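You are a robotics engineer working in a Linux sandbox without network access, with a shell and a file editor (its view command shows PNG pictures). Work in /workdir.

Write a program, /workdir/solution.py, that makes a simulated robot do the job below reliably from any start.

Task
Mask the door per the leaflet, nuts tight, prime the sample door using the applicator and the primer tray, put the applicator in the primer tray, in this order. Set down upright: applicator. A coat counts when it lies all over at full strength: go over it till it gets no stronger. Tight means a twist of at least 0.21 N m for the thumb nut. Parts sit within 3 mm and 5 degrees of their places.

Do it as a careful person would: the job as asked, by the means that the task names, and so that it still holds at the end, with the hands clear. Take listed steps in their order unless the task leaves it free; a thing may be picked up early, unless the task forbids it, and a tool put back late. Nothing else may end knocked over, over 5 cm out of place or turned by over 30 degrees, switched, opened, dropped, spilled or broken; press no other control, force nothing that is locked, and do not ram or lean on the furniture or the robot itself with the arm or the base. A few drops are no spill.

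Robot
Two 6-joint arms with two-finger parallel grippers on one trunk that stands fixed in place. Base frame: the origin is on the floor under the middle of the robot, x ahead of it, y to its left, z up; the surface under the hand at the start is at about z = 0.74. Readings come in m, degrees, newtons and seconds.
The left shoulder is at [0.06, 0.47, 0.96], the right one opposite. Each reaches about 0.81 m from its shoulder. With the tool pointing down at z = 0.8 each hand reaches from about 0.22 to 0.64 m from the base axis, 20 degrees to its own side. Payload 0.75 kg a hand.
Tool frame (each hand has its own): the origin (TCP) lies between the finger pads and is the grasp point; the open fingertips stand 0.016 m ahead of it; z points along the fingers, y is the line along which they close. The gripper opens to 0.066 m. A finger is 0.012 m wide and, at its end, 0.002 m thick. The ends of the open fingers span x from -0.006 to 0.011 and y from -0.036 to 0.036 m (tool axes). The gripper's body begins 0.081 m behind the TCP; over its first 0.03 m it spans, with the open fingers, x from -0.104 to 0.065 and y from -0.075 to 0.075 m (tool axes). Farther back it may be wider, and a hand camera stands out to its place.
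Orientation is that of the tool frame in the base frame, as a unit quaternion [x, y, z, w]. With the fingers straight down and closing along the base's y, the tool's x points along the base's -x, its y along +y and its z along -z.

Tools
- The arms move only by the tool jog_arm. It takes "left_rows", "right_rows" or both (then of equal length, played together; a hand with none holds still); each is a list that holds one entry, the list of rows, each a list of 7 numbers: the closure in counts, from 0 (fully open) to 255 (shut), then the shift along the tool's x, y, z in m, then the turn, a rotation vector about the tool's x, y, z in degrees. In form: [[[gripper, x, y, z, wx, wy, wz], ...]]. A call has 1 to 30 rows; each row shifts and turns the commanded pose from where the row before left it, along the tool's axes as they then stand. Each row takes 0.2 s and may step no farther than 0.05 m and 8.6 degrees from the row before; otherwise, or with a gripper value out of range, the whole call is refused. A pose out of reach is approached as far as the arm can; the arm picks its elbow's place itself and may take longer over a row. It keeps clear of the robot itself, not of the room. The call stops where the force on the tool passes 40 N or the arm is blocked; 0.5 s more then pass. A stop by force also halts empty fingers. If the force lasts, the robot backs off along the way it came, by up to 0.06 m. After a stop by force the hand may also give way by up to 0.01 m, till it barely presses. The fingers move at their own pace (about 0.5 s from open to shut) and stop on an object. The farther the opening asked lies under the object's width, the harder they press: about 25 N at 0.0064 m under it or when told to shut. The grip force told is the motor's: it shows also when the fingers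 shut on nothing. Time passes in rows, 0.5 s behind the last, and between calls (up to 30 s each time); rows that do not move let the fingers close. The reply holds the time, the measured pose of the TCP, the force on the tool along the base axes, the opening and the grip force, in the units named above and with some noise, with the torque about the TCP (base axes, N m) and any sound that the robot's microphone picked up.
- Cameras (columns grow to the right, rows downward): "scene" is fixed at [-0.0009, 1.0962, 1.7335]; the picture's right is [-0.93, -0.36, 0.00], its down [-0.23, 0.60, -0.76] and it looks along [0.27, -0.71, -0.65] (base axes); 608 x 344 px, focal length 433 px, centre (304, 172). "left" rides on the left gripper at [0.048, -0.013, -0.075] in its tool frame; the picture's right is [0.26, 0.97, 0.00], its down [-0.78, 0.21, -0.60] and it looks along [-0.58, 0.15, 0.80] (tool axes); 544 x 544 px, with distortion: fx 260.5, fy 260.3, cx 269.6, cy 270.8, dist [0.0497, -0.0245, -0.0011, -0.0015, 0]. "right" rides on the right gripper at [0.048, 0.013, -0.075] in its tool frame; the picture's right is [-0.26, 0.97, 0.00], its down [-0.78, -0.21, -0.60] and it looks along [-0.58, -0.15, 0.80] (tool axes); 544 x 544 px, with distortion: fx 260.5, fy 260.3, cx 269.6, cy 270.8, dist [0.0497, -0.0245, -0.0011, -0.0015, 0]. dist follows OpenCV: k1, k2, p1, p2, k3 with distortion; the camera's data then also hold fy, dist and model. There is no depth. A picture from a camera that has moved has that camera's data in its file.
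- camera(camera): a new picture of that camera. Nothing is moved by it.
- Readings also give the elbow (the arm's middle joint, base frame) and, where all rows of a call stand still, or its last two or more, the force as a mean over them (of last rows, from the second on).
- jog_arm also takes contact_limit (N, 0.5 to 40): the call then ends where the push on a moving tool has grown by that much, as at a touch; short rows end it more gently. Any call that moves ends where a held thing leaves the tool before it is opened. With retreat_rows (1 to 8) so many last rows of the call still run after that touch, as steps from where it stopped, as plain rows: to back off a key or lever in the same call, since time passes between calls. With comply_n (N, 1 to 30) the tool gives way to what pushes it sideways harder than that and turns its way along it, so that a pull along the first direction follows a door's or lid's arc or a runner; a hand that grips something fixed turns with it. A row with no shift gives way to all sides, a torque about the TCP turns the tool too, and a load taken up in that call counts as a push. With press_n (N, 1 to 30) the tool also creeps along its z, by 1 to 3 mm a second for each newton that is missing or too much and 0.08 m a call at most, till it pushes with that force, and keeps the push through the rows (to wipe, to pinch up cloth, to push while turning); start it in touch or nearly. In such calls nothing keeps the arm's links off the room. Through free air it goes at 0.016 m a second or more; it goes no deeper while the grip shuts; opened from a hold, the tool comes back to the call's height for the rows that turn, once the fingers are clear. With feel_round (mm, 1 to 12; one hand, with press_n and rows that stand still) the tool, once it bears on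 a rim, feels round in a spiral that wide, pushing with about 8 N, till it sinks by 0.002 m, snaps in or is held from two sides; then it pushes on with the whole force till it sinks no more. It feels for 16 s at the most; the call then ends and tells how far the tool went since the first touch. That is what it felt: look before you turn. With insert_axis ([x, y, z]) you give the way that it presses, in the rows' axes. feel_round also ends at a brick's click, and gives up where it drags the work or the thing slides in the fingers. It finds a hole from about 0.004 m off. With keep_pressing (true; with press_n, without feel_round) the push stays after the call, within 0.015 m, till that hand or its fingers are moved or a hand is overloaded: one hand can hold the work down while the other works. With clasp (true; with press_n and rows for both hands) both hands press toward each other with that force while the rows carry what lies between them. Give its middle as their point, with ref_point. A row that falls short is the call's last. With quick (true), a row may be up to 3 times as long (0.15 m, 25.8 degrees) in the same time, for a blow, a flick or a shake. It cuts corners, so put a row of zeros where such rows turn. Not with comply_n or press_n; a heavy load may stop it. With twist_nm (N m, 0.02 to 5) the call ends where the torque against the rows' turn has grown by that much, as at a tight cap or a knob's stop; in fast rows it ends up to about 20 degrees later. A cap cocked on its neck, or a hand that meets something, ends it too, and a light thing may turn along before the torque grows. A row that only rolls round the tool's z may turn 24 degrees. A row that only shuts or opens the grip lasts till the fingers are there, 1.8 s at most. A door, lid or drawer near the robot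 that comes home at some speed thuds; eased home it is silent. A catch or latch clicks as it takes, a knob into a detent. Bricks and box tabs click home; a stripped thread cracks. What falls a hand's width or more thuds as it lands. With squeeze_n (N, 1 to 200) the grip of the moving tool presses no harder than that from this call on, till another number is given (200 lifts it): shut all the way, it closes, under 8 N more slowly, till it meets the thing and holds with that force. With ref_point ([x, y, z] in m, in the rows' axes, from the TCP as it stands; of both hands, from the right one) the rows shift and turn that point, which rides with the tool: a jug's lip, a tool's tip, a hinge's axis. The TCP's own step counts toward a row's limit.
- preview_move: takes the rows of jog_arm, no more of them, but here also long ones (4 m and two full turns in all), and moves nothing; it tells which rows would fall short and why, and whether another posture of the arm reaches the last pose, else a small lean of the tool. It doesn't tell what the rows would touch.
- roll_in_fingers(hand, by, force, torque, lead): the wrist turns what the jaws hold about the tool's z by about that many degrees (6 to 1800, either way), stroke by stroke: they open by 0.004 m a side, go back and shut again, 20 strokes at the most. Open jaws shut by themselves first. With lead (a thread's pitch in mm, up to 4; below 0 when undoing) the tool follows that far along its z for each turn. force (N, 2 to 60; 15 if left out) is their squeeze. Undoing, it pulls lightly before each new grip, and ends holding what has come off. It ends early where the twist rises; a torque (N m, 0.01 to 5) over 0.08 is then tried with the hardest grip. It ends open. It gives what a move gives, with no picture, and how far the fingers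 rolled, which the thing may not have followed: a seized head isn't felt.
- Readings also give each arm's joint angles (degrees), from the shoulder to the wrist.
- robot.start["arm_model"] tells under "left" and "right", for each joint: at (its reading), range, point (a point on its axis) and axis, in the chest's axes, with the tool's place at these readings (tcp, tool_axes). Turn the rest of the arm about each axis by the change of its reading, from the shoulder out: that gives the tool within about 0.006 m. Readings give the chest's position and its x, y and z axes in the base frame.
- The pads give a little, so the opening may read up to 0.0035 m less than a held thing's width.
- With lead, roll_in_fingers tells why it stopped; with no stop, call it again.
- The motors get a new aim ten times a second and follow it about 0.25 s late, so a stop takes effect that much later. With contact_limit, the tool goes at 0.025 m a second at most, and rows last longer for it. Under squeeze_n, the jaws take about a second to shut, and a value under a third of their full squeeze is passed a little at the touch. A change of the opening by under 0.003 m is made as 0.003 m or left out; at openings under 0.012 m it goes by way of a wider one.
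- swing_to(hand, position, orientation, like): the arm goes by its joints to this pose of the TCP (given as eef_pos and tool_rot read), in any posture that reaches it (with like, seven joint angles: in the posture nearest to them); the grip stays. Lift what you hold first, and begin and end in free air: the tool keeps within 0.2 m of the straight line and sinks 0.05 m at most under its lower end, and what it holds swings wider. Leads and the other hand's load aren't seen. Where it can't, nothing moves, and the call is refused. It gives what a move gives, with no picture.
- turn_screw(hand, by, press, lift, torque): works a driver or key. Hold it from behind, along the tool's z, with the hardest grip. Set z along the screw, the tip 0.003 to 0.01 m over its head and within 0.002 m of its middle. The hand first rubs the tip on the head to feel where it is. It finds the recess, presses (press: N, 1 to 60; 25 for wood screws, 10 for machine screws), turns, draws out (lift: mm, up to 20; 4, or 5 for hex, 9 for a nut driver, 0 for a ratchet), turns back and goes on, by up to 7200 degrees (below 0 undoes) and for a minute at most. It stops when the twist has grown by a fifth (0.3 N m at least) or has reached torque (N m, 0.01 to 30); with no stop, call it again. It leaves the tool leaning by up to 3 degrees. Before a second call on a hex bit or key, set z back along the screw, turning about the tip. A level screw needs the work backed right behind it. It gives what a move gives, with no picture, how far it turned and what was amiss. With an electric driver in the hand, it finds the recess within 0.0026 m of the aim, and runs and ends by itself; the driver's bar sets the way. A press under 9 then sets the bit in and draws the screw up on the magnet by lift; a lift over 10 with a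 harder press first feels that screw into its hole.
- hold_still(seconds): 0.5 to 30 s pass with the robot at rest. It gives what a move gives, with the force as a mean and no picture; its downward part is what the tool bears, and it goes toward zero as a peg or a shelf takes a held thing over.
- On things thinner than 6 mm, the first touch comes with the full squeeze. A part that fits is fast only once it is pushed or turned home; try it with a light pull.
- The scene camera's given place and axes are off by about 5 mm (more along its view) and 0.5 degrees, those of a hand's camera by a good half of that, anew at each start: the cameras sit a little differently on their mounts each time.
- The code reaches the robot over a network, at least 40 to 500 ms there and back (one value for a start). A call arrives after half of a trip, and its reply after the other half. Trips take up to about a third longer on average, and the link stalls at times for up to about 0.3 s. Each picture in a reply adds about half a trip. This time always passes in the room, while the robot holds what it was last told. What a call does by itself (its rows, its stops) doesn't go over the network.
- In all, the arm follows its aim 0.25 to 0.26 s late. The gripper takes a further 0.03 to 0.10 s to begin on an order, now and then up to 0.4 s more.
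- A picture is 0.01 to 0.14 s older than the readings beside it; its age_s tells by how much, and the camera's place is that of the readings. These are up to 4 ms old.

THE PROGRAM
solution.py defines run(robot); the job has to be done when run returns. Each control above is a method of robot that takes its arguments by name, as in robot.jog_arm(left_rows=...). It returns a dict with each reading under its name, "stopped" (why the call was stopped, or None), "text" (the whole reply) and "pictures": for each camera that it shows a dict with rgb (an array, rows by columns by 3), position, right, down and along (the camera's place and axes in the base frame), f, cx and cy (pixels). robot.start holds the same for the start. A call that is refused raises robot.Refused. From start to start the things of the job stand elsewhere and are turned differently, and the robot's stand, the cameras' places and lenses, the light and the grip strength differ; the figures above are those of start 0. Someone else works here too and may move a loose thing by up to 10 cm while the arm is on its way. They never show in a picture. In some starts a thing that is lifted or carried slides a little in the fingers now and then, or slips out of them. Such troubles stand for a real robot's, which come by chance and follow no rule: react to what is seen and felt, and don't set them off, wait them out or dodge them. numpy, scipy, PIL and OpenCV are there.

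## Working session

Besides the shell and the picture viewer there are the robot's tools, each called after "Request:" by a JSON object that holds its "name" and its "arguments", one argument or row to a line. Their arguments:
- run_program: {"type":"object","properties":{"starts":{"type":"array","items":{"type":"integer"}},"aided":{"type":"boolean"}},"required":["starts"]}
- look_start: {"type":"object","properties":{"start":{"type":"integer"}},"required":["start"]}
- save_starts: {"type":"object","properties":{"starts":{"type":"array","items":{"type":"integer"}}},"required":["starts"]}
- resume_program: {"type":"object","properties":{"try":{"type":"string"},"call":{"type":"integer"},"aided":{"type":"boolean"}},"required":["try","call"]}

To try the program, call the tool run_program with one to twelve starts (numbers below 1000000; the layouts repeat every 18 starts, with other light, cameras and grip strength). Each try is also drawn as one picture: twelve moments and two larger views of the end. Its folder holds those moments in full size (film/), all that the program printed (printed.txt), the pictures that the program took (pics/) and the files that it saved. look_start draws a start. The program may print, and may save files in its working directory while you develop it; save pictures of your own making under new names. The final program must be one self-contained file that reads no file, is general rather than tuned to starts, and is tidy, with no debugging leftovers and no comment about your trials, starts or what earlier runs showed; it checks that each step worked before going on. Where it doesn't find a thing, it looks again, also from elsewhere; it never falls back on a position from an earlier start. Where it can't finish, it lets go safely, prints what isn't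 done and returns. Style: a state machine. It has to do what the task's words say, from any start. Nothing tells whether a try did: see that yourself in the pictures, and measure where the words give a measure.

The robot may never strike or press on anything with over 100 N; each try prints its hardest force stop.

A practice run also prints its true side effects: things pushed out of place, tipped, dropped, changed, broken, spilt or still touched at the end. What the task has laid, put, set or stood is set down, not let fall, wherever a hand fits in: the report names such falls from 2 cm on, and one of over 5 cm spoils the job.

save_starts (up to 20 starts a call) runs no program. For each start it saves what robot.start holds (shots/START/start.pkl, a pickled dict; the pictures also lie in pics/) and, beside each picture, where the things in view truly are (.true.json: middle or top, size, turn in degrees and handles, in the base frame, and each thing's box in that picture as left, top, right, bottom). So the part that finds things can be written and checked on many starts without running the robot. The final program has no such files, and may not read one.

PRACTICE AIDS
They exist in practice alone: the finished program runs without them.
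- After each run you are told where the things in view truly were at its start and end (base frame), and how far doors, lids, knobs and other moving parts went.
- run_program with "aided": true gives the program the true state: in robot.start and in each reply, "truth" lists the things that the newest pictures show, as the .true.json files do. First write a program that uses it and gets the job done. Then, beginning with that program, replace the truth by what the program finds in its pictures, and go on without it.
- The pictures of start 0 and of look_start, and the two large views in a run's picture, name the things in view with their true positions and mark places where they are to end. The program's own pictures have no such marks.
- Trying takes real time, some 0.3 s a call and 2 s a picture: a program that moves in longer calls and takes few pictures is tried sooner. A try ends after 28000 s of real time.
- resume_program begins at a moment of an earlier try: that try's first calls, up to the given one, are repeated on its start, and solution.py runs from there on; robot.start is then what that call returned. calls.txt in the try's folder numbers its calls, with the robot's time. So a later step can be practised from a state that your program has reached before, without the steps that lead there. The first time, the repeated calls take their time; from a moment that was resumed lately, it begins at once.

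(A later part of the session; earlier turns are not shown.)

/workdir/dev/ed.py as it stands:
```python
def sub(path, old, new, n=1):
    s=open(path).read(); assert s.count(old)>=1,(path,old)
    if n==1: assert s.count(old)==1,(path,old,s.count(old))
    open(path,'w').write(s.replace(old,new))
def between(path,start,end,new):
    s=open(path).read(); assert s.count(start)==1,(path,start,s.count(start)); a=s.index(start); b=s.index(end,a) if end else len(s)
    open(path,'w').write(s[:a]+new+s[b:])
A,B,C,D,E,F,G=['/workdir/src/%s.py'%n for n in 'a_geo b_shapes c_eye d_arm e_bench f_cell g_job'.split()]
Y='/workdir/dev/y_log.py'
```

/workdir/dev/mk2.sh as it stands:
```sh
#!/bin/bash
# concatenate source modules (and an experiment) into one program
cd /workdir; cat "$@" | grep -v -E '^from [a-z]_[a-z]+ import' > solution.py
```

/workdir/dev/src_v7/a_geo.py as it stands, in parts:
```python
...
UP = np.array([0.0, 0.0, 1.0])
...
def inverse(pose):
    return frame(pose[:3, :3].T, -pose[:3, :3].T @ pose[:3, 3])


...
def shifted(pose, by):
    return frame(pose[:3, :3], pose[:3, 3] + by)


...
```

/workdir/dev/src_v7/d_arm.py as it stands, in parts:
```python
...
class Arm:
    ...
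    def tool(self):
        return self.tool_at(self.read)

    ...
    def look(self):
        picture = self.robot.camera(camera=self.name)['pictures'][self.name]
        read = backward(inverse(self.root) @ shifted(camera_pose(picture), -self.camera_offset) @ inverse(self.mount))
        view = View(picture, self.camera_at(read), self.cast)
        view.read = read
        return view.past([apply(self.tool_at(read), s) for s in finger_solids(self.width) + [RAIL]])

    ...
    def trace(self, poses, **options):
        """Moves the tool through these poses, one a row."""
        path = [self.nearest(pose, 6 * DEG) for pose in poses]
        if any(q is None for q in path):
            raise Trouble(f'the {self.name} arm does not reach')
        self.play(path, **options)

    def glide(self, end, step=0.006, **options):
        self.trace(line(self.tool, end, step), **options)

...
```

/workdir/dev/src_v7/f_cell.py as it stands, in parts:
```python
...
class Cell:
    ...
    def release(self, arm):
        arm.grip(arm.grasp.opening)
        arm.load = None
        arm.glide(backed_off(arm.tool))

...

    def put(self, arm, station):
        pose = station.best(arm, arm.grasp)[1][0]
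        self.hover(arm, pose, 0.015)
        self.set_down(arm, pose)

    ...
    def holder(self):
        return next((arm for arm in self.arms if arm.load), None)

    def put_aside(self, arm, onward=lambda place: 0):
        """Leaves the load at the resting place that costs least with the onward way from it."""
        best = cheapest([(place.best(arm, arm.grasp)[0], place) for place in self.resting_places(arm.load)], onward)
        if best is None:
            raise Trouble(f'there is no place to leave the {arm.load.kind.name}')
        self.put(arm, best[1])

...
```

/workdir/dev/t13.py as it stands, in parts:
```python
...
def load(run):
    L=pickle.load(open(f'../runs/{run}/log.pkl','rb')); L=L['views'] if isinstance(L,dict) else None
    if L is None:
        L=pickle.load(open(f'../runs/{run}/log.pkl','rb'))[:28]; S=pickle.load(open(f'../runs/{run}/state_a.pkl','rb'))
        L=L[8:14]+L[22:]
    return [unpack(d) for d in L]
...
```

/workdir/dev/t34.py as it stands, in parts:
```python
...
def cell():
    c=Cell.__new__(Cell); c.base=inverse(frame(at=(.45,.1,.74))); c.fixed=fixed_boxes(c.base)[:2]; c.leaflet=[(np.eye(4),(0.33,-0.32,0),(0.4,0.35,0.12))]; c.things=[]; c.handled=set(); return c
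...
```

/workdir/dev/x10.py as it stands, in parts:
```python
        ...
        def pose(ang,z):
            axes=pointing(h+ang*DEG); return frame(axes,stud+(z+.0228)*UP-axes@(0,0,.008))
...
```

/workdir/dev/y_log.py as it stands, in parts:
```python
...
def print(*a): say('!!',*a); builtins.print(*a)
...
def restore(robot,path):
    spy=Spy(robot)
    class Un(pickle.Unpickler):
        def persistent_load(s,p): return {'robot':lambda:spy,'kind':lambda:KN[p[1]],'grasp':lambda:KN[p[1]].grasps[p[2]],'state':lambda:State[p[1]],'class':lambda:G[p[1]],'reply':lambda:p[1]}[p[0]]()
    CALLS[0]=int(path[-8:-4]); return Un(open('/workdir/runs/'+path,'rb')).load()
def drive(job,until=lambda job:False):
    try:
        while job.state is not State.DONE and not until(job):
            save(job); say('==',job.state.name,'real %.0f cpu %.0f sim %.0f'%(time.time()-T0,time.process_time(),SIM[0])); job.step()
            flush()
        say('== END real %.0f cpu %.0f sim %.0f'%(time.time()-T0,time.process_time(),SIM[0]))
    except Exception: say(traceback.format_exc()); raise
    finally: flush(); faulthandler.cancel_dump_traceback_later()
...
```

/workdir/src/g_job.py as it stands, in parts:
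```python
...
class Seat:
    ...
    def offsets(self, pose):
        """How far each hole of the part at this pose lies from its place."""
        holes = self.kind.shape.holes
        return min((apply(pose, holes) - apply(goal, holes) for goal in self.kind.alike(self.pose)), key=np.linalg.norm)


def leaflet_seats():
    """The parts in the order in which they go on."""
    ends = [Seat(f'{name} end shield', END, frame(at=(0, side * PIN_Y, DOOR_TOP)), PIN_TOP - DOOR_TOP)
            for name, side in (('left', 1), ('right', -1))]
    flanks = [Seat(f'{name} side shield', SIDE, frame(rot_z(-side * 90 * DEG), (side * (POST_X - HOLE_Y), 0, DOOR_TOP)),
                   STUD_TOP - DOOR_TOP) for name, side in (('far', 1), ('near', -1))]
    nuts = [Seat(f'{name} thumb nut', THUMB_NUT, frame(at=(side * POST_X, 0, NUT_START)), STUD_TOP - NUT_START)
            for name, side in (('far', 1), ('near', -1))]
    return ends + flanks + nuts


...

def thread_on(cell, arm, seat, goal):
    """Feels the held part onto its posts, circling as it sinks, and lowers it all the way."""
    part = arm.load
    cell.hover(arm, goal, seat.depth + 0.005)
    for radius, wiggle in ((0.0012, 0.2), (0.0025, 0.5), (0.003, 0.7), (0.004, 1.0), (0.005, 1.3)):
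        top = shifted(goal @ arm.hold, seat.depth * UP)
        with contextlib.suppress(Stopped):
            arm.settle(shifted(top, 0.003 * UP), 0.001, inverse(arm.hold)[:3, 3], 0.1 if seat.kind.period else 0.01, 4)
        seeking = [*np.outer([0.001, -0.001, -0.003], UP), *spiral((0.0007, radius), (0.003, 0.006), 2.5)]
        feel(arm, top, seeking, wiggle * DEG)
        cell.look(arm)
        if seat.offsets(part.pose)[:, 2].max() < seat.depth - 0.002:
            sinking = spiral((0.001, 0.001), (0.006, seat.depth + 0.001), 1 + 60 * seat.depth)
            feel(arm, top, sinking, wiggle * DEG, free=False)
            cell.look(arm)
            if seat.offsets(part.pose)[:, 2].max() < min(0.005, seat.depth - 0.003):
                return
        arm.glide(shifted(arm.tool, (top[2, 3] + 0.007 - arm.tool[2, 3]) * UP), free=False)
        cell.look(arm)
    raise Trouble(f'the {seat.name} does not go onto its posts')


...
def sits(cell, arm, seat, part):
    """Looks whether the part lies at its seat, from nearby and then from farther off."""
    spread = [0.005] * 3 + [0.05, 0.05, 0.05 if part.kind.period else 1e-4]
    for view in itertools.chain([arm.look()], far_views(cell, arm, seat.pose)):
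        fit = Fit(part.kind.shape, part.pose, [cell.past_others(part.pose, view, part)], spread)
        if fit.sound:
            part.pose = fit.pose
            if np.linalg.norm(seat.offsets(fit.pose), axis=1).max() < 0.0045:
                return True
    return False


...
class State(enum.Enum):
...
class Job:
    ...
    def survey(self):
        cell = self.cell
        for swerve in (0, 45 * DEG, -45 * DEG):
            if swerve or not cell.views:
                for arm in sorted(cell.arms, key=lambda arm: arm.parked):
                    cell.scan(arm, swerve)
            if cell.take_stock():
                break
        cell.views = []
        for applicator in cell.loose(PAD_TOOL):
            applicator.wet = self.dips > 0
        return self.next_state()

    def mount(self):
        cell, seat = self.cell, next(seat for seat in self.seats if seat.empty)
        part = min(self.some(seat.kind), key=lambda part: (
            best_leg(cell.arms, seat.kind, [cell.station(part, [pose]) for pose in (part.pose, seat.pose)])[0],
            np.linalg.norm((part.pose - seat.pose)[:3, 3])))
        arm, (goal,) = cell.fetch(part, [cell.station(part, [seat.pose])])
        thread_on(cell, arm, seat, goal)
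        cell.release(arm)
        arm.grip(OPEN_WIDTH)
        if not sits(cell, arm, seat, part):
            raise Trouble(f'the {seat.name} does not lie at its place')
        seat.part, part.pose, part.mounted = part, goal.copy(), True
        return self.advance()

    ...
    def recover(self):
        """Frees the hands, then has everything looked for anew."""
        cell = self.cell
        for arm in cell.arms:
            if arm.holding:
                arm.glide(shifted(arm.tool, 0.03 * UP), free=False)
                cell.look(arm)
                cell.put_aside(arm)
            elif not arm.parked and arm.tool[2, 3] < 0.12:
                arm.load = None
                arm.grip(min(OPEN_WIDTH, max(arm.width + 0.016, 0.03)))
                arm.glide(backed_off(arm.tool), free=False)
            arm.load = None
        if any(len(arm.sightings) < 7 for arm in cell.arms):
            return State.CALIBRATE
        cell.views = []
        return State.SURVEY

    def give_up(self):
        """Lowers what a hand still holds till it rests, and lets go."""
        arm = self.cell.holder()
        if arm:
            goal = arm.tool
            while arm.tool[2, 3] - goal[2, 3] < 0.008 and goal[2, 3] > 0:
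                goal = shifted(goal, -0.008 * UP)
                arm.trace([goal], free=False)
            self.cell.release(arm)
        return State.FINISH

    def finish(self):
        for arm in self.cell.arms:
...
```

Request:
{"name": "run_program", "arguments": {
  "starts": [126,127,128,129,130,131,132,133,134,135,136,137]
}}

```text
start 126: the program ran to its end; ended at 1418 s after 581 calls; force stops 1, the hardest at 40 N; side effects: none; picture: runs/039_start126/film.png
truly, at the start (base frame, m): end shield middle [0.543, 0.163, 0.75], turned -96.0 degrees; side shield middle [0.487, 0.269, 0.751], turned 2.0 degrees; end shield middle [0.571, -0.238, 0.75], turned 97.0 degrees; side shield middle [0.445, 0.459, 0.751], turned 103.0 degrees; thumb nut middle [0.608, -0.453, 0.754], turned -11.0 degrees; thumb nut middle [0.522, -0.396, 0.754], turned -41.0 degrees; applicator middle [0.334, -0.049, 0.769], turned 97.0 degrees; sample door middle [0.495, -0.02, 0.761], turned -90.0 degrees; primer tray middle [0.356, -0.283, 0.749], turned 86.0 degrees; mask tray top [0.356, -0.283, 0.744], turned 86.0 degrees
truly, at the end (base frame, m): end shield middle [0.494, 0.08, 0.781], turned -90.0 degrees; side shield middle [0.578, -0.02, 0.781], turned -90.0 degrees; end shield middle [0.495, -0.119, 0.781], turned 90.0 degrees; side shield middle [0.412, -0.02, 0.781], turned 90.0 degrees; thumb nut middle [0.387, -0.02, 0.79], turned -58.0 degrees; thumb nut middle [0.603, -0.02, 0.79], turned 2.0 degrees; applicator middle [0.357, -0.281, 0.779], turned -153.0 degrees; sample door middle [0.495, -0.02, 0.761], turned -90.0 degrees; primer tray middle [0.357, -0.283, 0.749], turned 86.0 degrees; mask tray top [0.357, -0.283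, 0.744], turned 86.0 degrees
the far thumb nut is down and resists with 0.22 N m
the near thumb nut is down and resists with 0.34 N m

start 127: the program ran to its end; ended at 1169 s after 463 calls; force stops 2, the hardest at 40 N; side effects: none; picture: runs/039_start127/film.png
truly, at the start (base frame, m): end shield middle [0.547, 0.367, 0.75], turned -91.0 degrees; side shield middle [0.469, 0.464, 0.751], turned -4.0 degrees; end shield middle [0.375, -0.112, 0.75], turned -174.0 degrees; side shield middle [0.453, 0.617, 0.751], turned 155.0 degrees; thumb nut middle [0.492, -0.307, 0.754], turned 23.0 degrees; thumb nut middle [0.29, -0.154, 0.754], turned -74.0 degrees; applicator middle [0.341, -0.295, 0.769], turned -69.0 degrees; sample door middle [0.445, 0.18, 0.761], turned -90.0 degrees; primer tray middle [0.515, -0.064, 0.749], turned 27.0 degrees; mask tray top [0.515, -0.064, 0.744], turned 27.0 degrees
truly, at the end (base frame, m): end shield middle [0.445, 0.28, 0.781], turned -90.0 degrees; side shield middle [0.362, 0.181, 0.781], turned 90.0 degrees; end shield middle [0.445, 0.08, 0.781], turned -90.0 degrees; side shield middle [0.529, 0.179, 0.781], turned -90.0 degrees; thumb nut middle [0.337, 0.18, 0.79], turned 88.0 degrees; thumb nut middle [0.553, 0.18, 0.79], turned 3.0 degrees; applicator middle [0.518, -0.065, 0.779], turned -48.0 degrees; sample door middle [0.445, 0.18, 0.761], turned -90.0 degrees; primer tray middle [0.515, -0.064, 0.749], turned 27.0 degrees; mask tray top [0.515, -0.064, 0.744], turned 27.0 degrees
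the far thumb nut is down and resists with 0.22 N m
the near thumb nut is down and resists with 0.24 N m

start 128: the program ran to its end; ended at 1459 s after 559 calls; force stops 0; side effects: none; picture: runs/039_start128/film.png
truly, at the start (base frame, m): end shield middle [0.425, 0.319, 0.75], turned -92.0 degrees; side shield middle [0.384, 0.418, 0.751], turned -1.0 degrees; end shield middle [0.348, -0.057, 0.75], turned -80.0 degrees; side shield middle [0.382, 0.622, 0.751], turned 29.0 degrees; thumb nut middle [0.386, -0.304, 0.754], turned -116.0 degrees; thumb nut middle [0.668, -0.171, 0.754], turned -67.0 degrees; applicator middle [0.28, -0.173, 0.769], turned 23.0 degrees; sample door middle [0.395, 0.13, 0.761], turned -90.0 degrees; primer tray middle [0.485, -0.185, 0.749], turned -90.0 degrees; mask tray top [0.485, -0.185, 0.744], turned -90.0 degrees
truly, at the end (base frame, m): end shield middle [0.396, 0.229, 0.781], turned -90.0 degrees; side shield middle [0.312, 0.129, 0.781], turned 90.0 degrees; end shield middle [0.395, 0.03, 0.781], turned -90.0 degrees; side shield middle [0.479, 0.129, 0.781], turned -90.0 degrees; thumb nut middle [0.503, 0.13, 0.79], turned 173.0 degrees; thumb nut middle [0.287, 0.13, 0.79], turned -104.0 degrees; applicator middle [0.488, -0.183, 0.779], turned 150.0 degrees; sample door middle [0.395, 0.13, 0.761], turned -90.0 degrees; primer tray middle [0.485, -0.185, 0.749], turned -90.0 degrees; mask tray top [0.485, -0.185, 0.744], turned -90.0 degrees
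mount: the left arm was stopped: stopped in row 6 (left hand): the held thing left the tool; the commanded pose is now the measured one
the far thumb nut is down and resists with 0.27 N m
the near thumb nut is down and resists with 0.26 N m

start 129: the program ran to its end; ended at 1496 s after 554 calls; force stops 0; side effects: none; picture: runs/039_start129/film.png
truly, at the start (base frame, m): end shield middle [0.561, 0.268, 0.75], turned 95.0 degrees; side shield middle [0.525, 0.371, 0.751], turned 0.0 degrees; end shield middle [0.495, -0.115, 0.75], turned -90.0 degrees; side shield middle [0.465, 0.571, 0.751], turned 27.0 degrees; thumb nut middle [0.433, -0.403, 0.754], turned 98.0 degrees; thumb nut middle [0.469, -0.203, 0.754], turned -98.0 degrees; applicator middle [0.51, -0.443, 0.769], turned -83.0 degrees; sample door middle [0.495, 0.08, 0.761], turned -90.0 degrees; primer tray middle [0.712, -0.198, 0.749], turned 101.0 degrees; mask tray top [0.712, -0.198, 0.744], turned 101.0 degrees
truly, at the end (base frame, m): end shield middle [0.494, 0.18, 0.781], turned 90.0 degrees; side shield middle [0.412, 0.079, 0.781], turned 90.0 degrees; end shield middle [0.494, -0.02, 0.781], turned -90.0 degrees; side shield middle [0.578, 0.081, 0.781], turned -90.0 degrees; thumb nut middle [0.387, 0.08, 0.79], turned -163.0 degrees; thumb nut middle [0.603, 0.08, 0.79], turned 73.0 degrees; applicator middle [0.713, -0.195, 0.779], turned 41.0 degrees; sample door middle [0.495, 0.08, 0.761], turned -90.0 degrees; primer tray middle [0.712, -0.198, 0.749], turned 101.0 degrees; mask tray top [0.712, -0.198, 0.744], turned 101.0 degrees
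mount: the end shield is not where it was
the far thumb nut is down and resists with 0.30 N m
the near thumb nut is down and resists with 0.38 N m

start 130: the program ran to its end; ended at 1245 s after 507 calls; force stops 0; side effects: none; picture: runs/039_start130/film.png
truly, at the start (base frame, m): end shield middle [0.412, 0.353, 0.75], turned -88.0 degrees; side shield middle [0.575, 0.448, 0.751], turned -3.0 degrees; end shield middle [0.434, -0.033, 0.75], turned -91.0 degrees; side shield middle [0.437, 0.631, 0.751], turned -39.0 degrees; thumb nut middle [0.419, -0.121, 0.754], turned -175.0 degrees; thumb nut middle [0.284, 0.093, 0.754], turned -22.0 degrees; applicator middle [0.448, -0.364, 0.769], turned 130.0 degrees; sample door middle [0.445, 0.13, 0.761], turned -90.0 degrees; primer tray middle [0.458, -0.229, 0.749], turned 174.0 degrees; mask tray top [0.458, -0.229, 0.744], turned 174.0 degrees
truly, at the end (base frame, m): end shield middle [0.446, 0.229, 0.781], turned -90.0 degrees; side shield middle [0.529, 0.13, 0.781], turned -90.0 degrees; end shield middle [0.445, 0.029, 0.781], turned -90.0 degrees; side shield middle [0.362, 0.129, 0.781], turned 90.0 degrees; thumb nut middle [0.337, 0.13, 0.79], turned -145.0 degrees; thumb nut middle [0.553, 0.13, 0.79], turned 57.0 degrees; applicator middle [0.458, -0.227, 0.779], turned -81.0 degrees; sample door middle [0.445, 0.13, 0.761], turned -90.0 degrees; primer tray middle [0.458, -0.229, 0.749], turned 174.0 degrees; mask tray top [0.458, -0.229, 0.744], turned 174.0 degrees
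mount: the left arm was stopped: stopped in row 7 (left hand): the held thing left the tool; the commanded pose is now the measured one
the far thumb nut is down and resists with 0.34 N m
the near thumb nut is down and resists with 0.27 N m

start 131: the program ran to its end; ended at 1263 s after 493 calls; force stops 1, the hardest at 40 N; side effects: none; picture: runs/039_start131/film.png
truly, at the start (base frame, m): end shield middle [0.453, 0.376, 0.75], turned -91.0 degrees; side shield middle [0.464, 0.466, 0.751], turned -3.0 degrees; end shield middle [0.461, -0.054, 0.75], turned -68.0 degrees; side shield middle [0.543, 0.618, 0.751], turned 11.0 degrees; thumb nut middle [0.303, -0.249, 0.754], turned -176.0 degrees; thumb nut middle [0.456, -0.168, 0.754], turned -111.0 degrees; applicator middle [0.29, 0.005, 0.769], turned -81.0 degrees; sample door middle [0.445, 0.18, 0.761], turned -90.0 degrees; primer tray middle [0.421, -0.289, 0.749], turned -142.0 degrees; mask tray top [0.421, -0.289, 0.744], turned -142.0 degrees
truly, at the end (base frame, m): end shield middle [0.445, 0.279, 0.781], turned -90.0 degrees; side shield middle [0.529, 0.179, 0.781], turned -90.0 degrees; end shield middle [0.445, 0.08, 0.781], turned 90.0 degrees; side shield middle [0.362, 0.179, 0.781], turned 90.0 degrees; thumb nut middle [0.337, 0.18, 0.79], turned 48.0 degrees; thumb nut middle [0.553, 0.18, 0.79], turned 6.0 degrees; applicator middle [0.422, -0.288, 0.779], turned -67.0 degrees; sample door middle [0.445, 0.18, 0.761], turned -90.0 degrees; primer tray middle [0.421, -0.289, 0.749], turned -142.0 degrees; mask tray top [0.421, -0.289, 0.744], turned -142.0 degrees
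the far thumb nut is down and resists with 0.28 N m
the near thumb nut is down and resists with 0.27 N m

start 132: the program ran to its end; ended at 1183 s after 479 calls; force stops 0; side effects: none; picture: runs/039_start132/film.png
truly, at the start (base frame, m): end shield middle [0.433, 0.186, 0.75], turned -90.0 degrees; side shield middle [0.416, 0.311, 0.751], turned -164.0 degrees; end shield middle [0.489, -0.215, 0.75], turned -92.0 degrees; side shield middle [0.457, 0.487, 0.751], turned -23.0 degrees; thumb nut middle [0.275, -0.035, 0.754], turned -79.0 degrees; thumb nut middle [0.319, -0.178, 0.754], turned 54.0 degrees; applicator middle [0.372, -0.415, 0.769], turned 8.0 degrees; sample door middle [0.445, -0.02, 0.761], turned -90.0 degrees; primer tray middle [0.742, -0.313, 0.749], turned -95.0 degrees; mask tray top [0.742, -0.313, 0.744], turned -95.0 degrees; leaflet middle [0.71, 0.089, 0.873], turned -81.0 degrees
truly, at the end (base frame, m): end shield middle [0.445, 0.079, 0.781], turned -90.0 degrees; side shield middle [0.529, -0.02, 0.781], turned -90.0 degrees; end shield middle [0.444, -0.12, 0.781], turned -90.0 degrees; side shield middle [0.361, -0.021, 0.781], turned 90.0 degrees; thumb nut middle [0.337, -0.02, 0.79], turned 119.0 degrees; thumb nut middle [0.553, -0.02, 0.79], turned -39.0 degrees; applicator middle [0.743, -0.313, 0.779], turned -80.0 degrees; sample door middle [0.445, -0.02, 0.761], turned -90.0 degrees; primer tray middle [0.742, -0.313, 0.749], turned -95.0 degrees; mask tray top [0.742, -0.313, 0.744], turned -95.0 degrees
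the far thumb nut is down and resists with 0.24 N m
the near thumb nut is down and resists with 0.31 N m

start 133: the program ran to its end; ended at 1253 s after 498 calls; force stops 0; side effects: none; picture: runs/039_start133/film.png
truly, at the start (base frame, m): end shield middle [0.483, 0.262, 0.75], turned -91.0 degrees; side shield middle [0.49, 0.371, 0.751], turned -5.0 degrees; end shield middle [0.44, -0.104, 0.75], turned -90.0 degrees; side shield middle [0.498, 0.532, 0.751], turned -8.0 degrees; thumb nut middle [0.372, -0.303, 0.754], turned -108.0 degrees; thumb nut middle [0.312, -0.275, 0.754], turned 54.0 degrees; applicator middle [0.452, -0.185, 0.769], turned -6.0 degrees; sample door middle [0.445, 0.08, 0.761], turned -90.0 degrees; primer tray middle [0.551, -0.314, 0.749], turned -115.0 degrees; mask tray top [0.551, -0.314, 0.744], turned -115.0 degrees
truly, at the end (base frame, m): end shield middle [0.445, 0.179, 0.781], turned -90.0 degrees; side shield middle [0.529, 0.079, 0.781], turned -90.0 degrees; end shield middle [0.445, -0.02, 0.781], turned -90.0 degrees; side shield middle [0.361, 0.079, 0.781], turned 90.0 degrees; thumb nut middle [0.553, 0.08, 0.79], turned 13.0 degrees; thumb nut middle [0.337, 0.08, 0.79], turned -51.0 degrees; applicator middle [0.555, -0.314, 0.779], turned 79.0 degrees; sample door middle [0.445, 0.08, 0.761], turned -90.0 degrees; primer tray middle [0.551, -0.314, 0.749], turned -115.0 degrees; mask tray top [0.551, -0.314, 0.744], turned -115.0 degrees
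the far thumb nut is down and resists with 0.26 N m
the near thumb nut is down and resists with 0.36 N m

start 134: the program ran to its end; ended at 1477 s after 553 calls; force stops 2, the hardest at 40 N; side effects: none; picture: runs/039_start134/film.png
truly, at the start (base frame, m): end shield middle [0.58, 0.229, 0.75], turned -92.0 degrees; side shield middle [0.443, 0.337, 0.751], turned 8.0 degrees; end shield middle [0.478, -0.176, 0.75], turned -82.0 degrees; side shield middle [0.514, 0.522, 0.751], turned -176.0 degrees; thumb nut middle [0.404, -0.412, 0.754], turned -160.0 degrees; thumb nut middle [0.462, -0.271, 0.754], turned -46.0 degrees; applicator middle [0.497, -0.4, 0.769], turned -87.0 degrees; sample door middle [0.495, 0.03, 0.761], turned -90.0 degrees; primer tray middle [0.655, -0.4, 0.749], turned 41.0 degrees; mask tray top [0.655, -0.4, 0.744], turned 41.0 degrees
truly, at the end (base frame, m): end shield middle [0.495, 0.129, 0.781], turned -90.0 degrees; side shield middle [0.579, 0.029, 0.781], turned -90.0 degrees; end shield middle [0.495, -0.07, 0.781], turned -90.0 degrees; side shield middle [0.412, 0.03, 0.781], turned 90.0 degrees; thumb nut middle [0.387, 0.03, 0.79], turned -40.0 degrees; thumb nut middle [0.603, 0.03, 0.79], turned -11.0 degrees; applicator middle [0.657, -0.401, 0.779], turned 146.0 degrees; sample door middle [0.495, 0.03, 0.761], turned -90.0 degrees; primer tray middle [0.655, -0.4, 0.749], turned 41.0 degrees; mask tray top [0.655, -0.4, 0.744], turned 41.0 degrees
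mount: the side shield is not where it was
the far thumb nut is down and resists with 0.24 N m
the near thumb nut is down and resists with 0.36 N m

start 135: the program ran to its end; ended at 1467 s after 615 calls; force stops 0; side effects: none; picture: runs/039_start135/film.png
truly, at the start (base frame, m): end shield middle [0.472, 0.288, 0.75], turned -107.0 degrees; side shield middle [0.558, 0.403, 0.751], turned 0.0 degrees; end shield middle [0.294, -0.251, 0.75], turned -179.0 degrees; side shield middle [0.456, 0.522, 0.751], turned 1.0 degrees; thumb nut middle [0.373, -0.22, 0.754], turned 160.0 degrees; thumb nut middle [0.429, -0.242, 0.754], turned -79.0 degrees; applicator middle [0.394, -0.119, 0.769], turned 72.0 degrees; sample door middle [0.445, 0.08, 0.761], turned -90.0 degrees; primer tray middle [0.536, -0.306, 0.749], turned 73.0 degrees; mask tray top [0.536, -0.306, 0.744], turned 73.0 degrees
truly, at the end (base frame, m): end shield middle [0.445, 0.179, 0.781], turned -90.0 degrees; side shield middle [0.529, 0.079, 0.781], turned -90.0 degrees; end shield middle [0.445, -0.02, 0.781], turned -90.0 degrees; side shield middle [0.362, 0.079, 0.781], turned 90.0 degrees; thumb nut middle [0.337, 0.08, 0.79], turned 58.0 degrees; thumb nut middle [0.553, 0.08, 0.79], turned -149.0 degrees; applicator middle [0.538, -0.305, 0.779], turned 88.0 degrees; sample door middle [0.445, 0.08, 0.761], turned -90.0 degrees; primer tray middle [0.536, -0.306, 0.749], turned 73.0 degrees; mask tray top [0.536, -0.306, 0.744], turned 73.0 degrees
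the far thumb nut is down and resists with 0.22 N m
the near thumb nut is down and resists with 0.22 N m

start 136: the program ran to its end; ended at 1148 s after 449 calls; force stops 0; side effects: none; picture: runs/039_start136/film.png
truly, at the start (base frame, m): end shield middle [0.384, 0.292, 0.75], turned -90.0 degrees; side shield middle [0.464, 0.385, 0.751], turned -1.0 degrees; end shield middle [0.422, -0.128, 0.75], turned -89.0 degrees; side shield middle [0.457, 0.527, 0.751], turned -22.0 degrees; thumb nut middle [0.31, -0.056, 0.754], turned 17.0 degrees; thumb nut middle [0.601, -0.228, 0.754], turned -94.0 degrees; applicator middle [0.318, -0.241, 0.769], turned 140.0 degrees; sample door middle [0.445, 0.08, 0.761], turned -90.0 degrees; primer tray middle [0.508, -0.232, 0.749], turned 93.0 degrees; mask tray top [0.508, -0.232, 0.744], turned 93.0 degrees; leaflet middle [0.714, 0.178, 0.873], turned -91.0 degrees
truly, at the end (base frame, m): end shield middle [0.445, 0.18, 0.781], turned -90.0 degrees; side shield middle [0.529, 0.08, 0.781], turned -90.0 degrees; end shield middle [0.444, -0.02, 0.781], turned -90.0 degrees; side shield middle [0.362, 0.08, 0.781], turned 90.0 degrees; thumb nut middle [0.553, 0.08, 0.79], turned 52.0 degrees; thumb nut middle [0.337, 0.08, 0.79], turned -119.0 degrees; applicator middle [0.512, -0.23, 0.779], turned 93.0 degrees; sample door middle [0.445, 0.08, 0.761], turned -90.0 degrees; primer tray middle [0.508, -0.232, 0.749], turned 93.0 degrees; mask tray top [0.508, -0.232, 0.744], turned 93.0 degrees
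the far thumb nut is down and resists with 0.33 N m
the near thumb nut is down and resists with 0.26 N m

start 137: the program ran to its end; ended at 397 s after 148 calls; force stops 8, the hardest at 40 N; side effects: none; picture: runs/039_start137/film.png
truly, at the start (base frame, m): end shield middle [0.5, 0.224, 0.75], turned -97.0 degrees; side shield middle [0.552, 0.328, 0.751], turned 2.0 degrees; end shield middle [0.461, -0.17, 0.75], turned -101.0 degrees; side shield middle [0.584, 0.53, 0.751], turned -2.0 degrees; thumb nut middle [0.603, -0.262, 0.754], turned 112.0 degrees; thumb nut middle [0.607, -0.382, 0.754], turned 3.0 degrees; applicator middle [0.362, -0.284, 0.769], turned -123.0 degrees; sample door middle [0.495, 0.03, 0.761], turned -90.0 degrees; primer tray middle [0.489, -0.316, 0.749], turned 88.0 degrees; mask tray top [0.489, -0.316, 0.744], turned 88.0 degrees
truly, at the end (base frame, m): end shield middle [0.495, 0.129, 0.781], turned -90.0 degrees; side shield middle [0.578, 0.03, 0.781], turned -90.0 degrees; end shield middle [0.495, -0.07, 0.781], turned -90.0 degrees; side shield middle [0.584, 0.53, 0.751], turned -2.0 degrees; thumb nut middle [0.603, -0.262, 0.754], turned 112.0 degrees; thumb nut middle [0.607, -0.382, 0.754], turned 3.0 degrees; applicator middle [0.362, -0.284, 0.769], turned -123.0 degrees; sample door middle [0.495, 0.03, 0.761], turned -90.0 degrees; primer tray middle [0.489, -0.316, 0.749], turned 88.0 degrees; mask tray top [0.489, -0.316, 0.744], turned 88.0 degrees
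mount: the left arm was stopped: stopped in row 3 (left hand): the force on the tool passed its limit at 40 N (the readings are from after the stop); the commanded pose is now the measured one
recover: the left arm was stopped: stopped in row 6 (left hand): the force on the tool passed its limit at 40 N (the readings are from after the stop); the commanded pose is now the measured one
recover: the left arm was stopped: stopped in row 6 (left hand): the force on the tool passed its limit at 40 N (the readings are from after the stop); the commanded pose is now the measured one
recover: the left arm was stopped: stopped in row 3 (left hand): the force on the tool passed its limit at 40 N (the readings are from after the stop); the commanded pose is now the measured one
recover: the left arm was stopped: stopped in row 5 (left hand): the force on the tool passed its limit at 40 N (the readings are from after the stop); the commanded pose is now the measured one
recover: the left arm was stopped: stopped in row 7 (left hand): the force on the tool passed its limit at 40 N (the readings are from after the stop); the commanded pose is now the measured one
not done: putting on the far side shield
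not done: putting on the near side shield
not done: putting on the far thumb nut
not done: putting on the near thumb nut
not done: tightening the far thumb nut
not done: tightening the near thumb nut
not done: priming the door
not done: putting the applicator in the tray
```

```bash
cd /workdir; sed -n '/take side/,$p' runs/039_start137/out.txt | sed 's/(the readings are from after the stop).*[a-z] \[/ [/' | cut -c1-200; python - <<'EOF'
import pickle
R=pickle.load(open('/workdir/runs/039_start137/rep.pkl','rb'))
for r in R:
    if r['n']>=112: print(r['n'],r['time_s'],r['left_eef_pos'],r['left_contact_force'],r['left_ft_torque'],r['left_width'],r['left_joint angles'],len(r['kw'].get('left_rows',[[]])[0]),(r['stopped'] or '')[:18])
EOF
```

```text
 114 take side shield left lean -42 head 180 at [ 57.49 298.62  -0.26] 2
 118   check side shield [-0.11  0.49  0.74 -0.6   0.01 -0.03] 182 0.99 0.99
 120   check side shield [ 0.02 -0.18  0.03 -0.    0.03  0.01] 103 1.01 1.01
 123   hold [ 0.36 -0.74  0.4   0.14 -0.01  0.06] True 84 0.97 -1.00 w 0.013 at [ 56.15 300.29  27.11]
 123   miss [-0.51 -0.53  3.63 -0.4   0.27  0.22] grip 33.0
 127   hold [ 0.09  0.14 -0.03  0.34  0.4  -0.02] True 58 0.68 -1.00 w 0.013 at [86.27 -0.15 68.03]
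 129   hold [ 0.06 -0.18 -0.03 -0.35 -0.29 -0.22] True 71 0.83 -1.00 w 0.013 at [83.65  1.88 50.94]
 133   unsettled [-0.1   1.06 -2.2   0.47  0.28  0.04]
 134 STOP stopped in row 16 (left hand): the force on the tool passed its limit at 40 N  [[-2.8, 1.8, -1.1]]
 135   hold [0.01 0.01 0.03 0.06 0.04 0.09] True 65 0.74 -1.00 w 0.013 at [83.46  0.95 42.08]
 136 STOP stopped in row 13 (left hand): the force on the tool passed its limit at 40 N  [[-23.7, 13.5, 1.4]]
 137   hold [ 0.07 -0.01  0.05 -0.03 -0.06  0.29] True 68 0.76 -1.00 w 0.013 at [83.84  0.56 34.89]
 138 STOP stopped in row 3 (left hand): the force on the tool passed its limit at 40 N  [[-1.3, -0.7, -2.5]]
 138 !! mount: the left arm was stopped: stopped in row 3 (left hand): the force on the tool passed its limit at 40 N (the readings are from after the stop); the commanded pose is now the measured one
 138 == RECOVER real 387 cpu 38 sim 368
 139 STOP stopped in row 6 (left hand): the force on the tool passed its limit at 40 N  [[2.6, -3.5, -3.0]]
 139 !! recover: the left arm was stopped: stopped in row 6 (left hand): the force on the tool passed its limit at 40 N (the readings are from after the stop); the commanded pose is now the measured o
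 139 == RECOVER real 389 cpu 38 sim 370
 140 STOP stopped in row 6 (left hand): the force on the tool passed its limit at 40 N  [[4.3, -4.1, -3.0]]
 140 !! recover: the left arm was stopped: stopped in row 6 (left hand): the force on the tool passed its limit at 40 N (the readings are from after the stop); the commanded pose is now the measured o
 140 == RECOVER real 392 cpu 38 sim 372
 141 STOP stopped in row 3 (left hand): the force on the tool passed its limit at 40 N  [[0.3, -0.9, -2.7]]
 141 !! recover: the left arm was stopped: stopped in row 3 (left hand): the force on the tool passed its limit at 40 N (the readings are from after the stop); the commanded pose is now the measured o
 141 == RECOVER real 393 cpu 38 sim 374
 142 STOP stopped in row 5 (left hand): the force on the tool passed its limit at 40 N  [[-0.5, -0.6, -2.0]]
 142 !! recover: the left arm was stopped: stopped in row 5 (left hand): the force on the tool passed its limit at 40 N (the readings are from after the stop); the commanded pose is now the measured o
 142 == RECOVER real 395 cpu 38 sim 376
 143 STOP stopped in row 7 (left hand): the force on the tool passed its limit at 40 N  [[-1.8, -0.3, -2.4]]
 143 !! recover: the left arm was stopped: stopped in row 7 (left hand): the force on the tool passed its limit at 40 N (the readings are from after the stop); the commanded pose is now the measured o
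 143 == GIVE_UP real 397 cpu 38 sim 378
 145   release at [84.46  0.71 30.79]
 147 == FINISH real 408 cpu 38 sim 390
 148 !! not done: putting on the far side shield
 148 !! not done: putting on the near side shield
 148 !! not done: putting on the far thumb nut
 148 !! not done: putting on the near thumb nut
 148 !! not done: tightening the far thumb nut
 148 !! not done: tightening the near thumb nut
 148 !! not done: priming the door
 148 !! not done: putting the applicator in the tray
 148 == END real 412 cpu 38 sim 396
 148 == RSS 273
112 292.7 [0.2964, 0.475, 0.9967] [3.2, -0.3, -0.6] [0.03, -0.04, 0.0] 0.066 [-1.1, -21.9, 0.0, 124.2, -0.2, 77.7, -21.3] 0 
113 294.9 [0.2963, 0.475, 0.9968] [2.1, 0.2, -1.6] [0.02, 0.0, -0.01] 0.066 [-1.1, -21.9, 0.0, 124.2, -0.2, 77.7, -21.3] 0 
115 300.8 [0.2964, 0.4752, 0.997] [2.2, -0.3, -0.4] [-0.01, -0.01, 0.02] 0.066 [-1.1, -21.9, 0.0, 124.2, -0.2, 77.7, -21.3] 0 
116 307.9 [0.5121, 0.3051, 0.8274] [-10.5, 6.5, 5.2] [0.31, -0.17, 0.2] 0.066 [28.4, 23.7, 0.0, 118.1, -89.8, 20.5, -67.6] 30 
117 310.7 [0.5128, 0.3009, 0.8178] [3.9, -3.3, 0.4] [-0.07, 0.03, 0.1] 0.066 [28.7, 25.4, 0.0, 118.0, -95.9, 20.2, -62.2] 9 
119 316.3 [0.5405, 0.3045, 0.7646] [-5.8, 3.0, 2.2] [0.12, -0.08, 0.0] 0.036 [25.9, 36.2, 0.0, 111.2, -107.1, 18.8, -51.3] 18 
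121 318.9 [0.5412, 0.3043, 0.7651] [-4.2, 1.2, 1.6] [0.13, -0.3, 0.03] 0.0132 [25.9, 36.3, 0.0, 111.1, -107.2, 18.8, -51.1] 3 
122 322.3 [0.5395, 0.3049, 0.7917] [5.3, -4.1, -5.2] [0.13, -0.08, 0.28] 0.0132 [26.1, 31.9, 0.0, 112.1, -97.1, 18.3, -62.0] 12 
124 330.5 [0.5711, 0.26, 0.9504] [-15.2, 9.9, -3.9] [-0.13, -0.36, -0.17] 0.0132 [27.3, 21.9, 0.0, 87.6, -21.4, 41.2, -68.7] 30 
125 337.5 [0.581, 0.0967, 0.9424] [-28.3, 15.0, -5.9] [-0.05, -0.41, 0.15] 0.0132 [30.0, 46.6, 0.0, 44.9, 20.4, 65.3, 67.5] 30 
126 342.6 [0.5586, 0.0392, 0.8315] [5.6, -1.6, 3.9] [0.26, 0.3, -0.3] 0.0132 [31.0, 60.6, 0.0, 43.5, 41.0, 59.2, 104.7] 21 
128 346.4 [0.5556, 0.0414, 0.8143] [15.9, -8.3, -1.9] [0.18, 0.19, -0.28] 0.0132 [31.0, 61.3, 0.0, 45.5, 41.7, 57.4, 102.0] 9 
130 349.7 [0.5546, 0.0401, 0.8142] [15.4, -8.0, -1.0] [0.2, 0.33, -0.3] 0.0132 [31.1, 61.2, 0.0, 45.6, 42.1, 57.4, 101.9] 7 
131 352.1 [0.5555, 0.0404, 0.8154] [-11.7, 6.4, -0.2] [-0.2, -0.23, 0.25] 0.0132 [31.1, 61.2, 0.0, 45.3, 41.7, 57.5, 102.1] 7 
132 354.5 [0.556, 0.0381, 0.8203] [-4.5, 1.6, 1.2] [0.09, -0.2, 0.13] 0.0132 [31.1, 61.3, 0.0, 44.6, 42.2, 58.0, 102.2] 7 
133 356.9 [0.5554, 0.0406, 0.814] [2.3, -0.4, -1.5] [-0.15, 0.05, -0.06] 0.0132 [31.1, 61.3, 0.0, 45.5, 41.5, 57.4, 102.4] 7 
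134 361.0 [0.5552, 0.0406, 0.8052] [-2.8, 1.8, -1.1] [-0.12, 0.35, -0.37] 0.0132 [31.1, 61.7, 0.0, 46.7, 42.7, 55.7, 100.4] 30 stopped in row 16 
136 365.4 [0.5556, 0.0404, 0.798] [-23.7, 13.5, 1.4] [-0.15, -0.26, 0.38] 0.0132 [31.0, 62.6, 0.0, 46.5, 43.6, 55.2, 99.7] 25 stopped in row 13 
138 367.7 [0.5554, 0.0407, 0.7978] [-1.3, -0.7, -2.5] [-0.05, 0.45, -0.26] 0.0132 [31.0, 62.3, 0.0, 47.2, 43.9, 54.7, 99.6] 10 stopped in row 3 (
139 369.8 [0.5556, 0.0407, 0.799] [2.6, -3.5, -3.0] [0.04, 0.3, -0.26] 0.0135 [31.1, 62.1, 0.0, 47.0, 43.3, 54.8, 101.0] 12 stopped in row 6 (
140 372.0 [0.5557, 0.0407, 0.8] [4.3, -4.1, -3.0] [0.11, 0.27, -0.3] 0.0135 [31.2, 62.0, 0.0, 46.9, 42.6, 54.9, 101.7] 12 stopped in row 6 (
141 373.6 [0.5554, 0.0409, 0.7993] [0.3, -0.9, -2.7] [-0.01, 0.43, -0.35] 0.0135 [31.3, 61.8, 0.0, 47.4, 42.6, 54.4, 101.1] 12 stopped in row 3 (
142 375.6 [0.5555, 0.0409, 0.7998] [-0.5, -0.6, -2.0] [-0.03, 0.42, -0.3] 0.0135 [31.3, 61.7, 0.0, 47.4, 42.4, 54.4, 101.4] 12 stopped in row 5 (
143 378.0 [0.5559, 0.0409, 0.8019] [-1.8, -0.3, -2.4] [-0.13, 0.4, -0.39] 0.0135 [31.4, 61.6, 0.0, 47.0, 41.6, 54.8, 102.9] 12 stopped in row 7 (
144 380.4 [0.5555, 0.0408, 0.7945] [-9.0, 6.1, 2.8] [-0.15, -0.52, 0.08] 0.0135 [31.3, 62.6, 0.0, 46.7, 42.4, 54.6, 101.3] 7 
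145 382.8 [0.5561, 0.0398, 0.7941] [-7.5, 8.1, 9.0] [0.17, -0.16, -0.15] 0.0135 [31.3, 62.7, 0.0, 46.6, 42.7, 54.3, 101.2] 7 
146 385.0 [0.5563, 0.0398, 0.7945] [11.8, -6.0, -0.4] [0.23, 0.25, -0.31] 0.0363 [31.3, 62.7, 0.0, 46.5, 42.6, 54.4, 101.1] 3 
147 389.5 [0.5482, 0.0677, 0.828] [11.4, -5.8, -0.3] [0.17, 0.28, -0.34] 0.0363 [29.2, 55.1, 0.0, 54.6, 42.2, 57.1, 100.8] 17 
148 396.3 [0.3012, 0.4769, 0.9983] [13.5, -0.9, 2.2] [-0.07, -0.24, 0.03] 0.066 [-0.7, -20.6, 0.0, 122.8, -1.1, 78.4, -21.8] 26 
```

View /workdir/runs/039_start137/film.png

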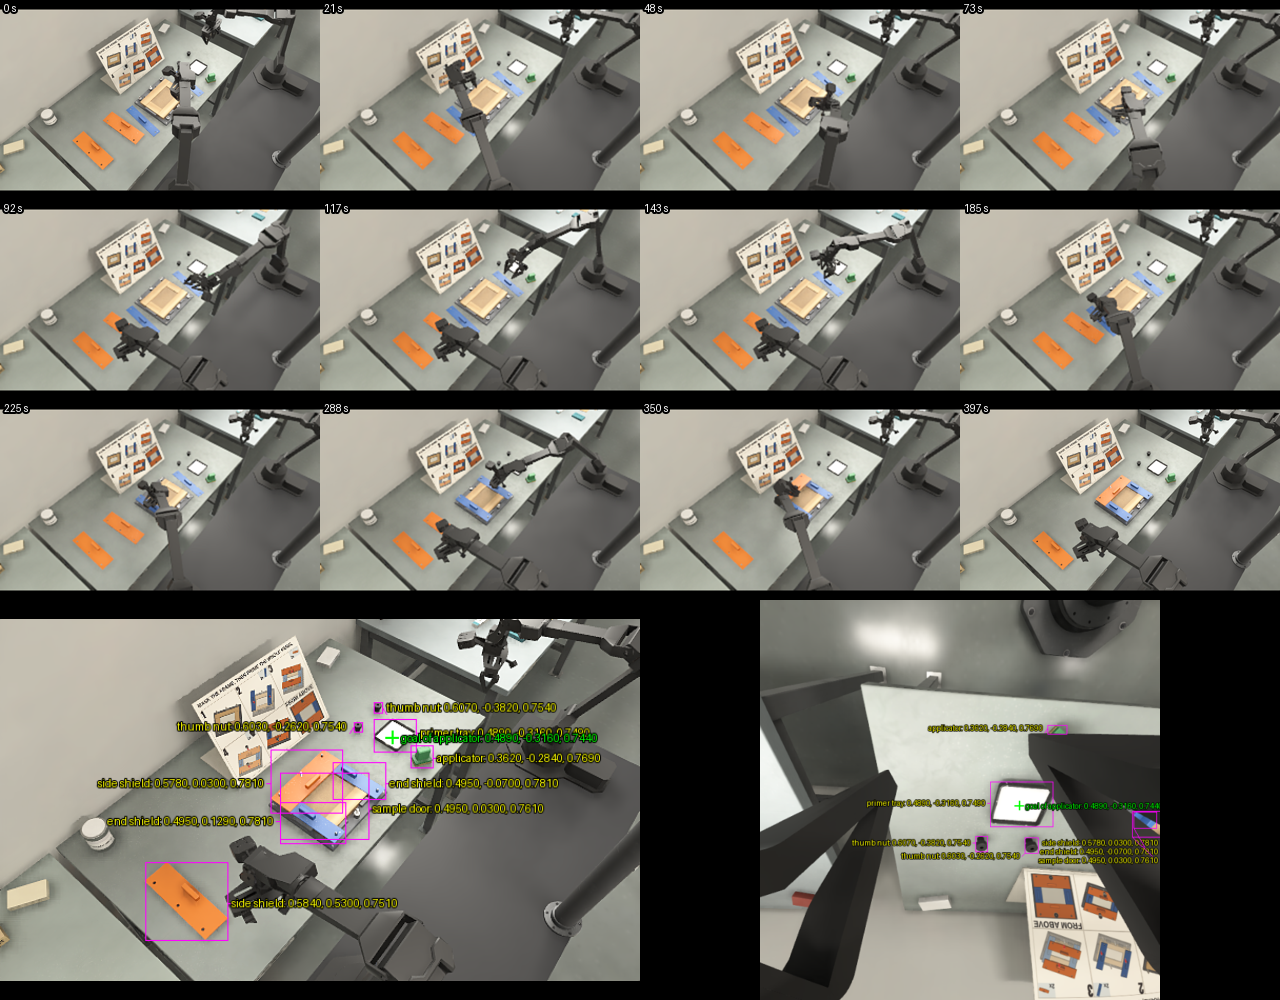

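```bash
cd /workdir/dev; cat > /tmp/e3.py <<'EOF'
import sys; sys.path.insert(0,'/workdir/dev')
from ed import *
sub(G,'''key=np.linalg.norm)


def leaflet_seats''','''key=np.linalg.norm)

    def height(self, part):
        return self.offsets(part.pose)[:, 2].max()

    def bears(self, part):
        return part.kind is self.kind and np.linalg.norm(self.offsets(part.pose), axis=1).max() < 0.0045

    def fill(self, part):
        self.part, part.pose, part.mounted = part, self.pose.copy(), True


def leaflet_seats''')
between(G,"def thread_on(","    part = arm.load\n",'''def slide_home(cell, arm, seat):
    """Lowers the held part straight down for as long as it sinks."""
    last = np.inf
    while 0.004 < seat.height(arm.load) < last - 0.001:
        last = seat.height(arm.load)
        with contextlib.suppress(Stopped):
            arm.glide(shifted(arm.tool, -last * UP), 0.003, free=False)
        cell.look(arm)


def thread_on(cell, arm, seat, goal):
    """Feels the held part onto its posts, circling as it sinks, and lowers it all the way."""
''')
sub(G,"        if seat.offsets(part.pose)[:, 2].max() < seat.depth - 0.002:","        if seat.height(part) < seat.depth - 0.002:")
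sub(G,'''            if seat.offsets(part.pose)[:, 2].max() < min(0.005, seat.depth - 0.003):
''','''            slide_home(cell, arm, seat)
            if seat.height(part) < seat.depth / 2:
''')
sub(G,"            if np.linalg.norm(seat.offsets(fit.pose), axis=1).max() < 0.0045:\n","            if seat.bears(part):\n")
sub(G,"        seat.part, part.pose, part.mounted = part, goal.copy(), True\n","        seat.fill(part)\n")
sub(G,'''            applicator.wet = self.dips > 0
''','''            applicator.wet = self.dips > 0
        for seat, thing in itertools.product(self.seats, cell.things):
            if seat.empty and seat.bears(thing):
                seat.fill(thing)
''')
sub(G,'''                arm.glide(shifted(arm.tool, 0.03 * UP), free=False)
                cell.look(arm)
                cell.put_aside(arm)
''','''                try:
                    arm.glide(shifted(arm.tool, 0.03 * UP), free=False)
                except Stopped:  # the load is caught
                    cell.let_down(arm)
                else:
                    cell.look(arm)
                    cell.put_aside(arm)
''')
between(G,"    def give_up(self):","        return State.FINISH\n\n    def finish",'''    def give_up(self):
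        if self.cell.holder():
            self.cell.let_down(self.cell.holder())
''')
sub(F,'''    def put(self, arm, station):''','''    def let_down(self, arm):
        """Lowers the load till it rests on whatever is under it, and lets go."""
        goal = arm.tool
        with contextlib.suppress(Stopped):
            while arm.tool[2, 3] - goal[2, 3] < 0.008 and goal[2, 3] > 0:
                goal = shifted(goal, -0.008 * UP)
                arm.trace([goal], free=False)
        arm.load.pose = arm.tool @ inverse(arm.hold)
        self.release(arm)

    def put(self, arm, station):''')
EOF
python /tmp/e3.py; awk 'length>120' ../src/*.py; cd ..; grep -h 'release at' runs/03[479]_*/out.txt | tr -d '[]' | awk '$6>28 && $6<40 {print int($6)}' | sort | uniq -c; for r in runs/03[2479]_*; do awk -v r=$r '/==/{s=$3} /take /{t=$3" "$4} /STOP.*force/{print r, s, t}' $r/out.txt; done | awk '{print $2,$3,$4}' | sort | uniq -c; ls runs/039_start137/state*; cat > dev/e53.py <<'EOF'
from y_log import *
def run(robot):
    job=restore(robot,'039_start137/state_0114.pkl')
    for s in job.seats: pass
    drive(job, lambda j: not j.seats[3].empty)
EOF
dev/mk2.sh src/[a-g]_*.py dev/y_log.py dev/e53.py; python -c "import solution"
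```

```text
      5 29
    102 30
     32 31
      4 32
      8 MOUNT side shield
     11 MOUNT thumb nut
      5 RECOVER side shield
      5 TIGHTEN thumb nut
runs/039_start137/state_0067.pkl
runs/039_start137/state_0092.pkl
runs/039_start137/state_0114.pkl
runs/039_start137/state_0138.pkl
runs/039_start137/state_0139.pkl
runs/039_start137/state_0140.pkl
runs/039_start137/state_0141.pkl
runs/039_start137/state_0142.pkl
runs/039_start137/state_0143.pkl
runs/039_start137/state_0147.pkl
```

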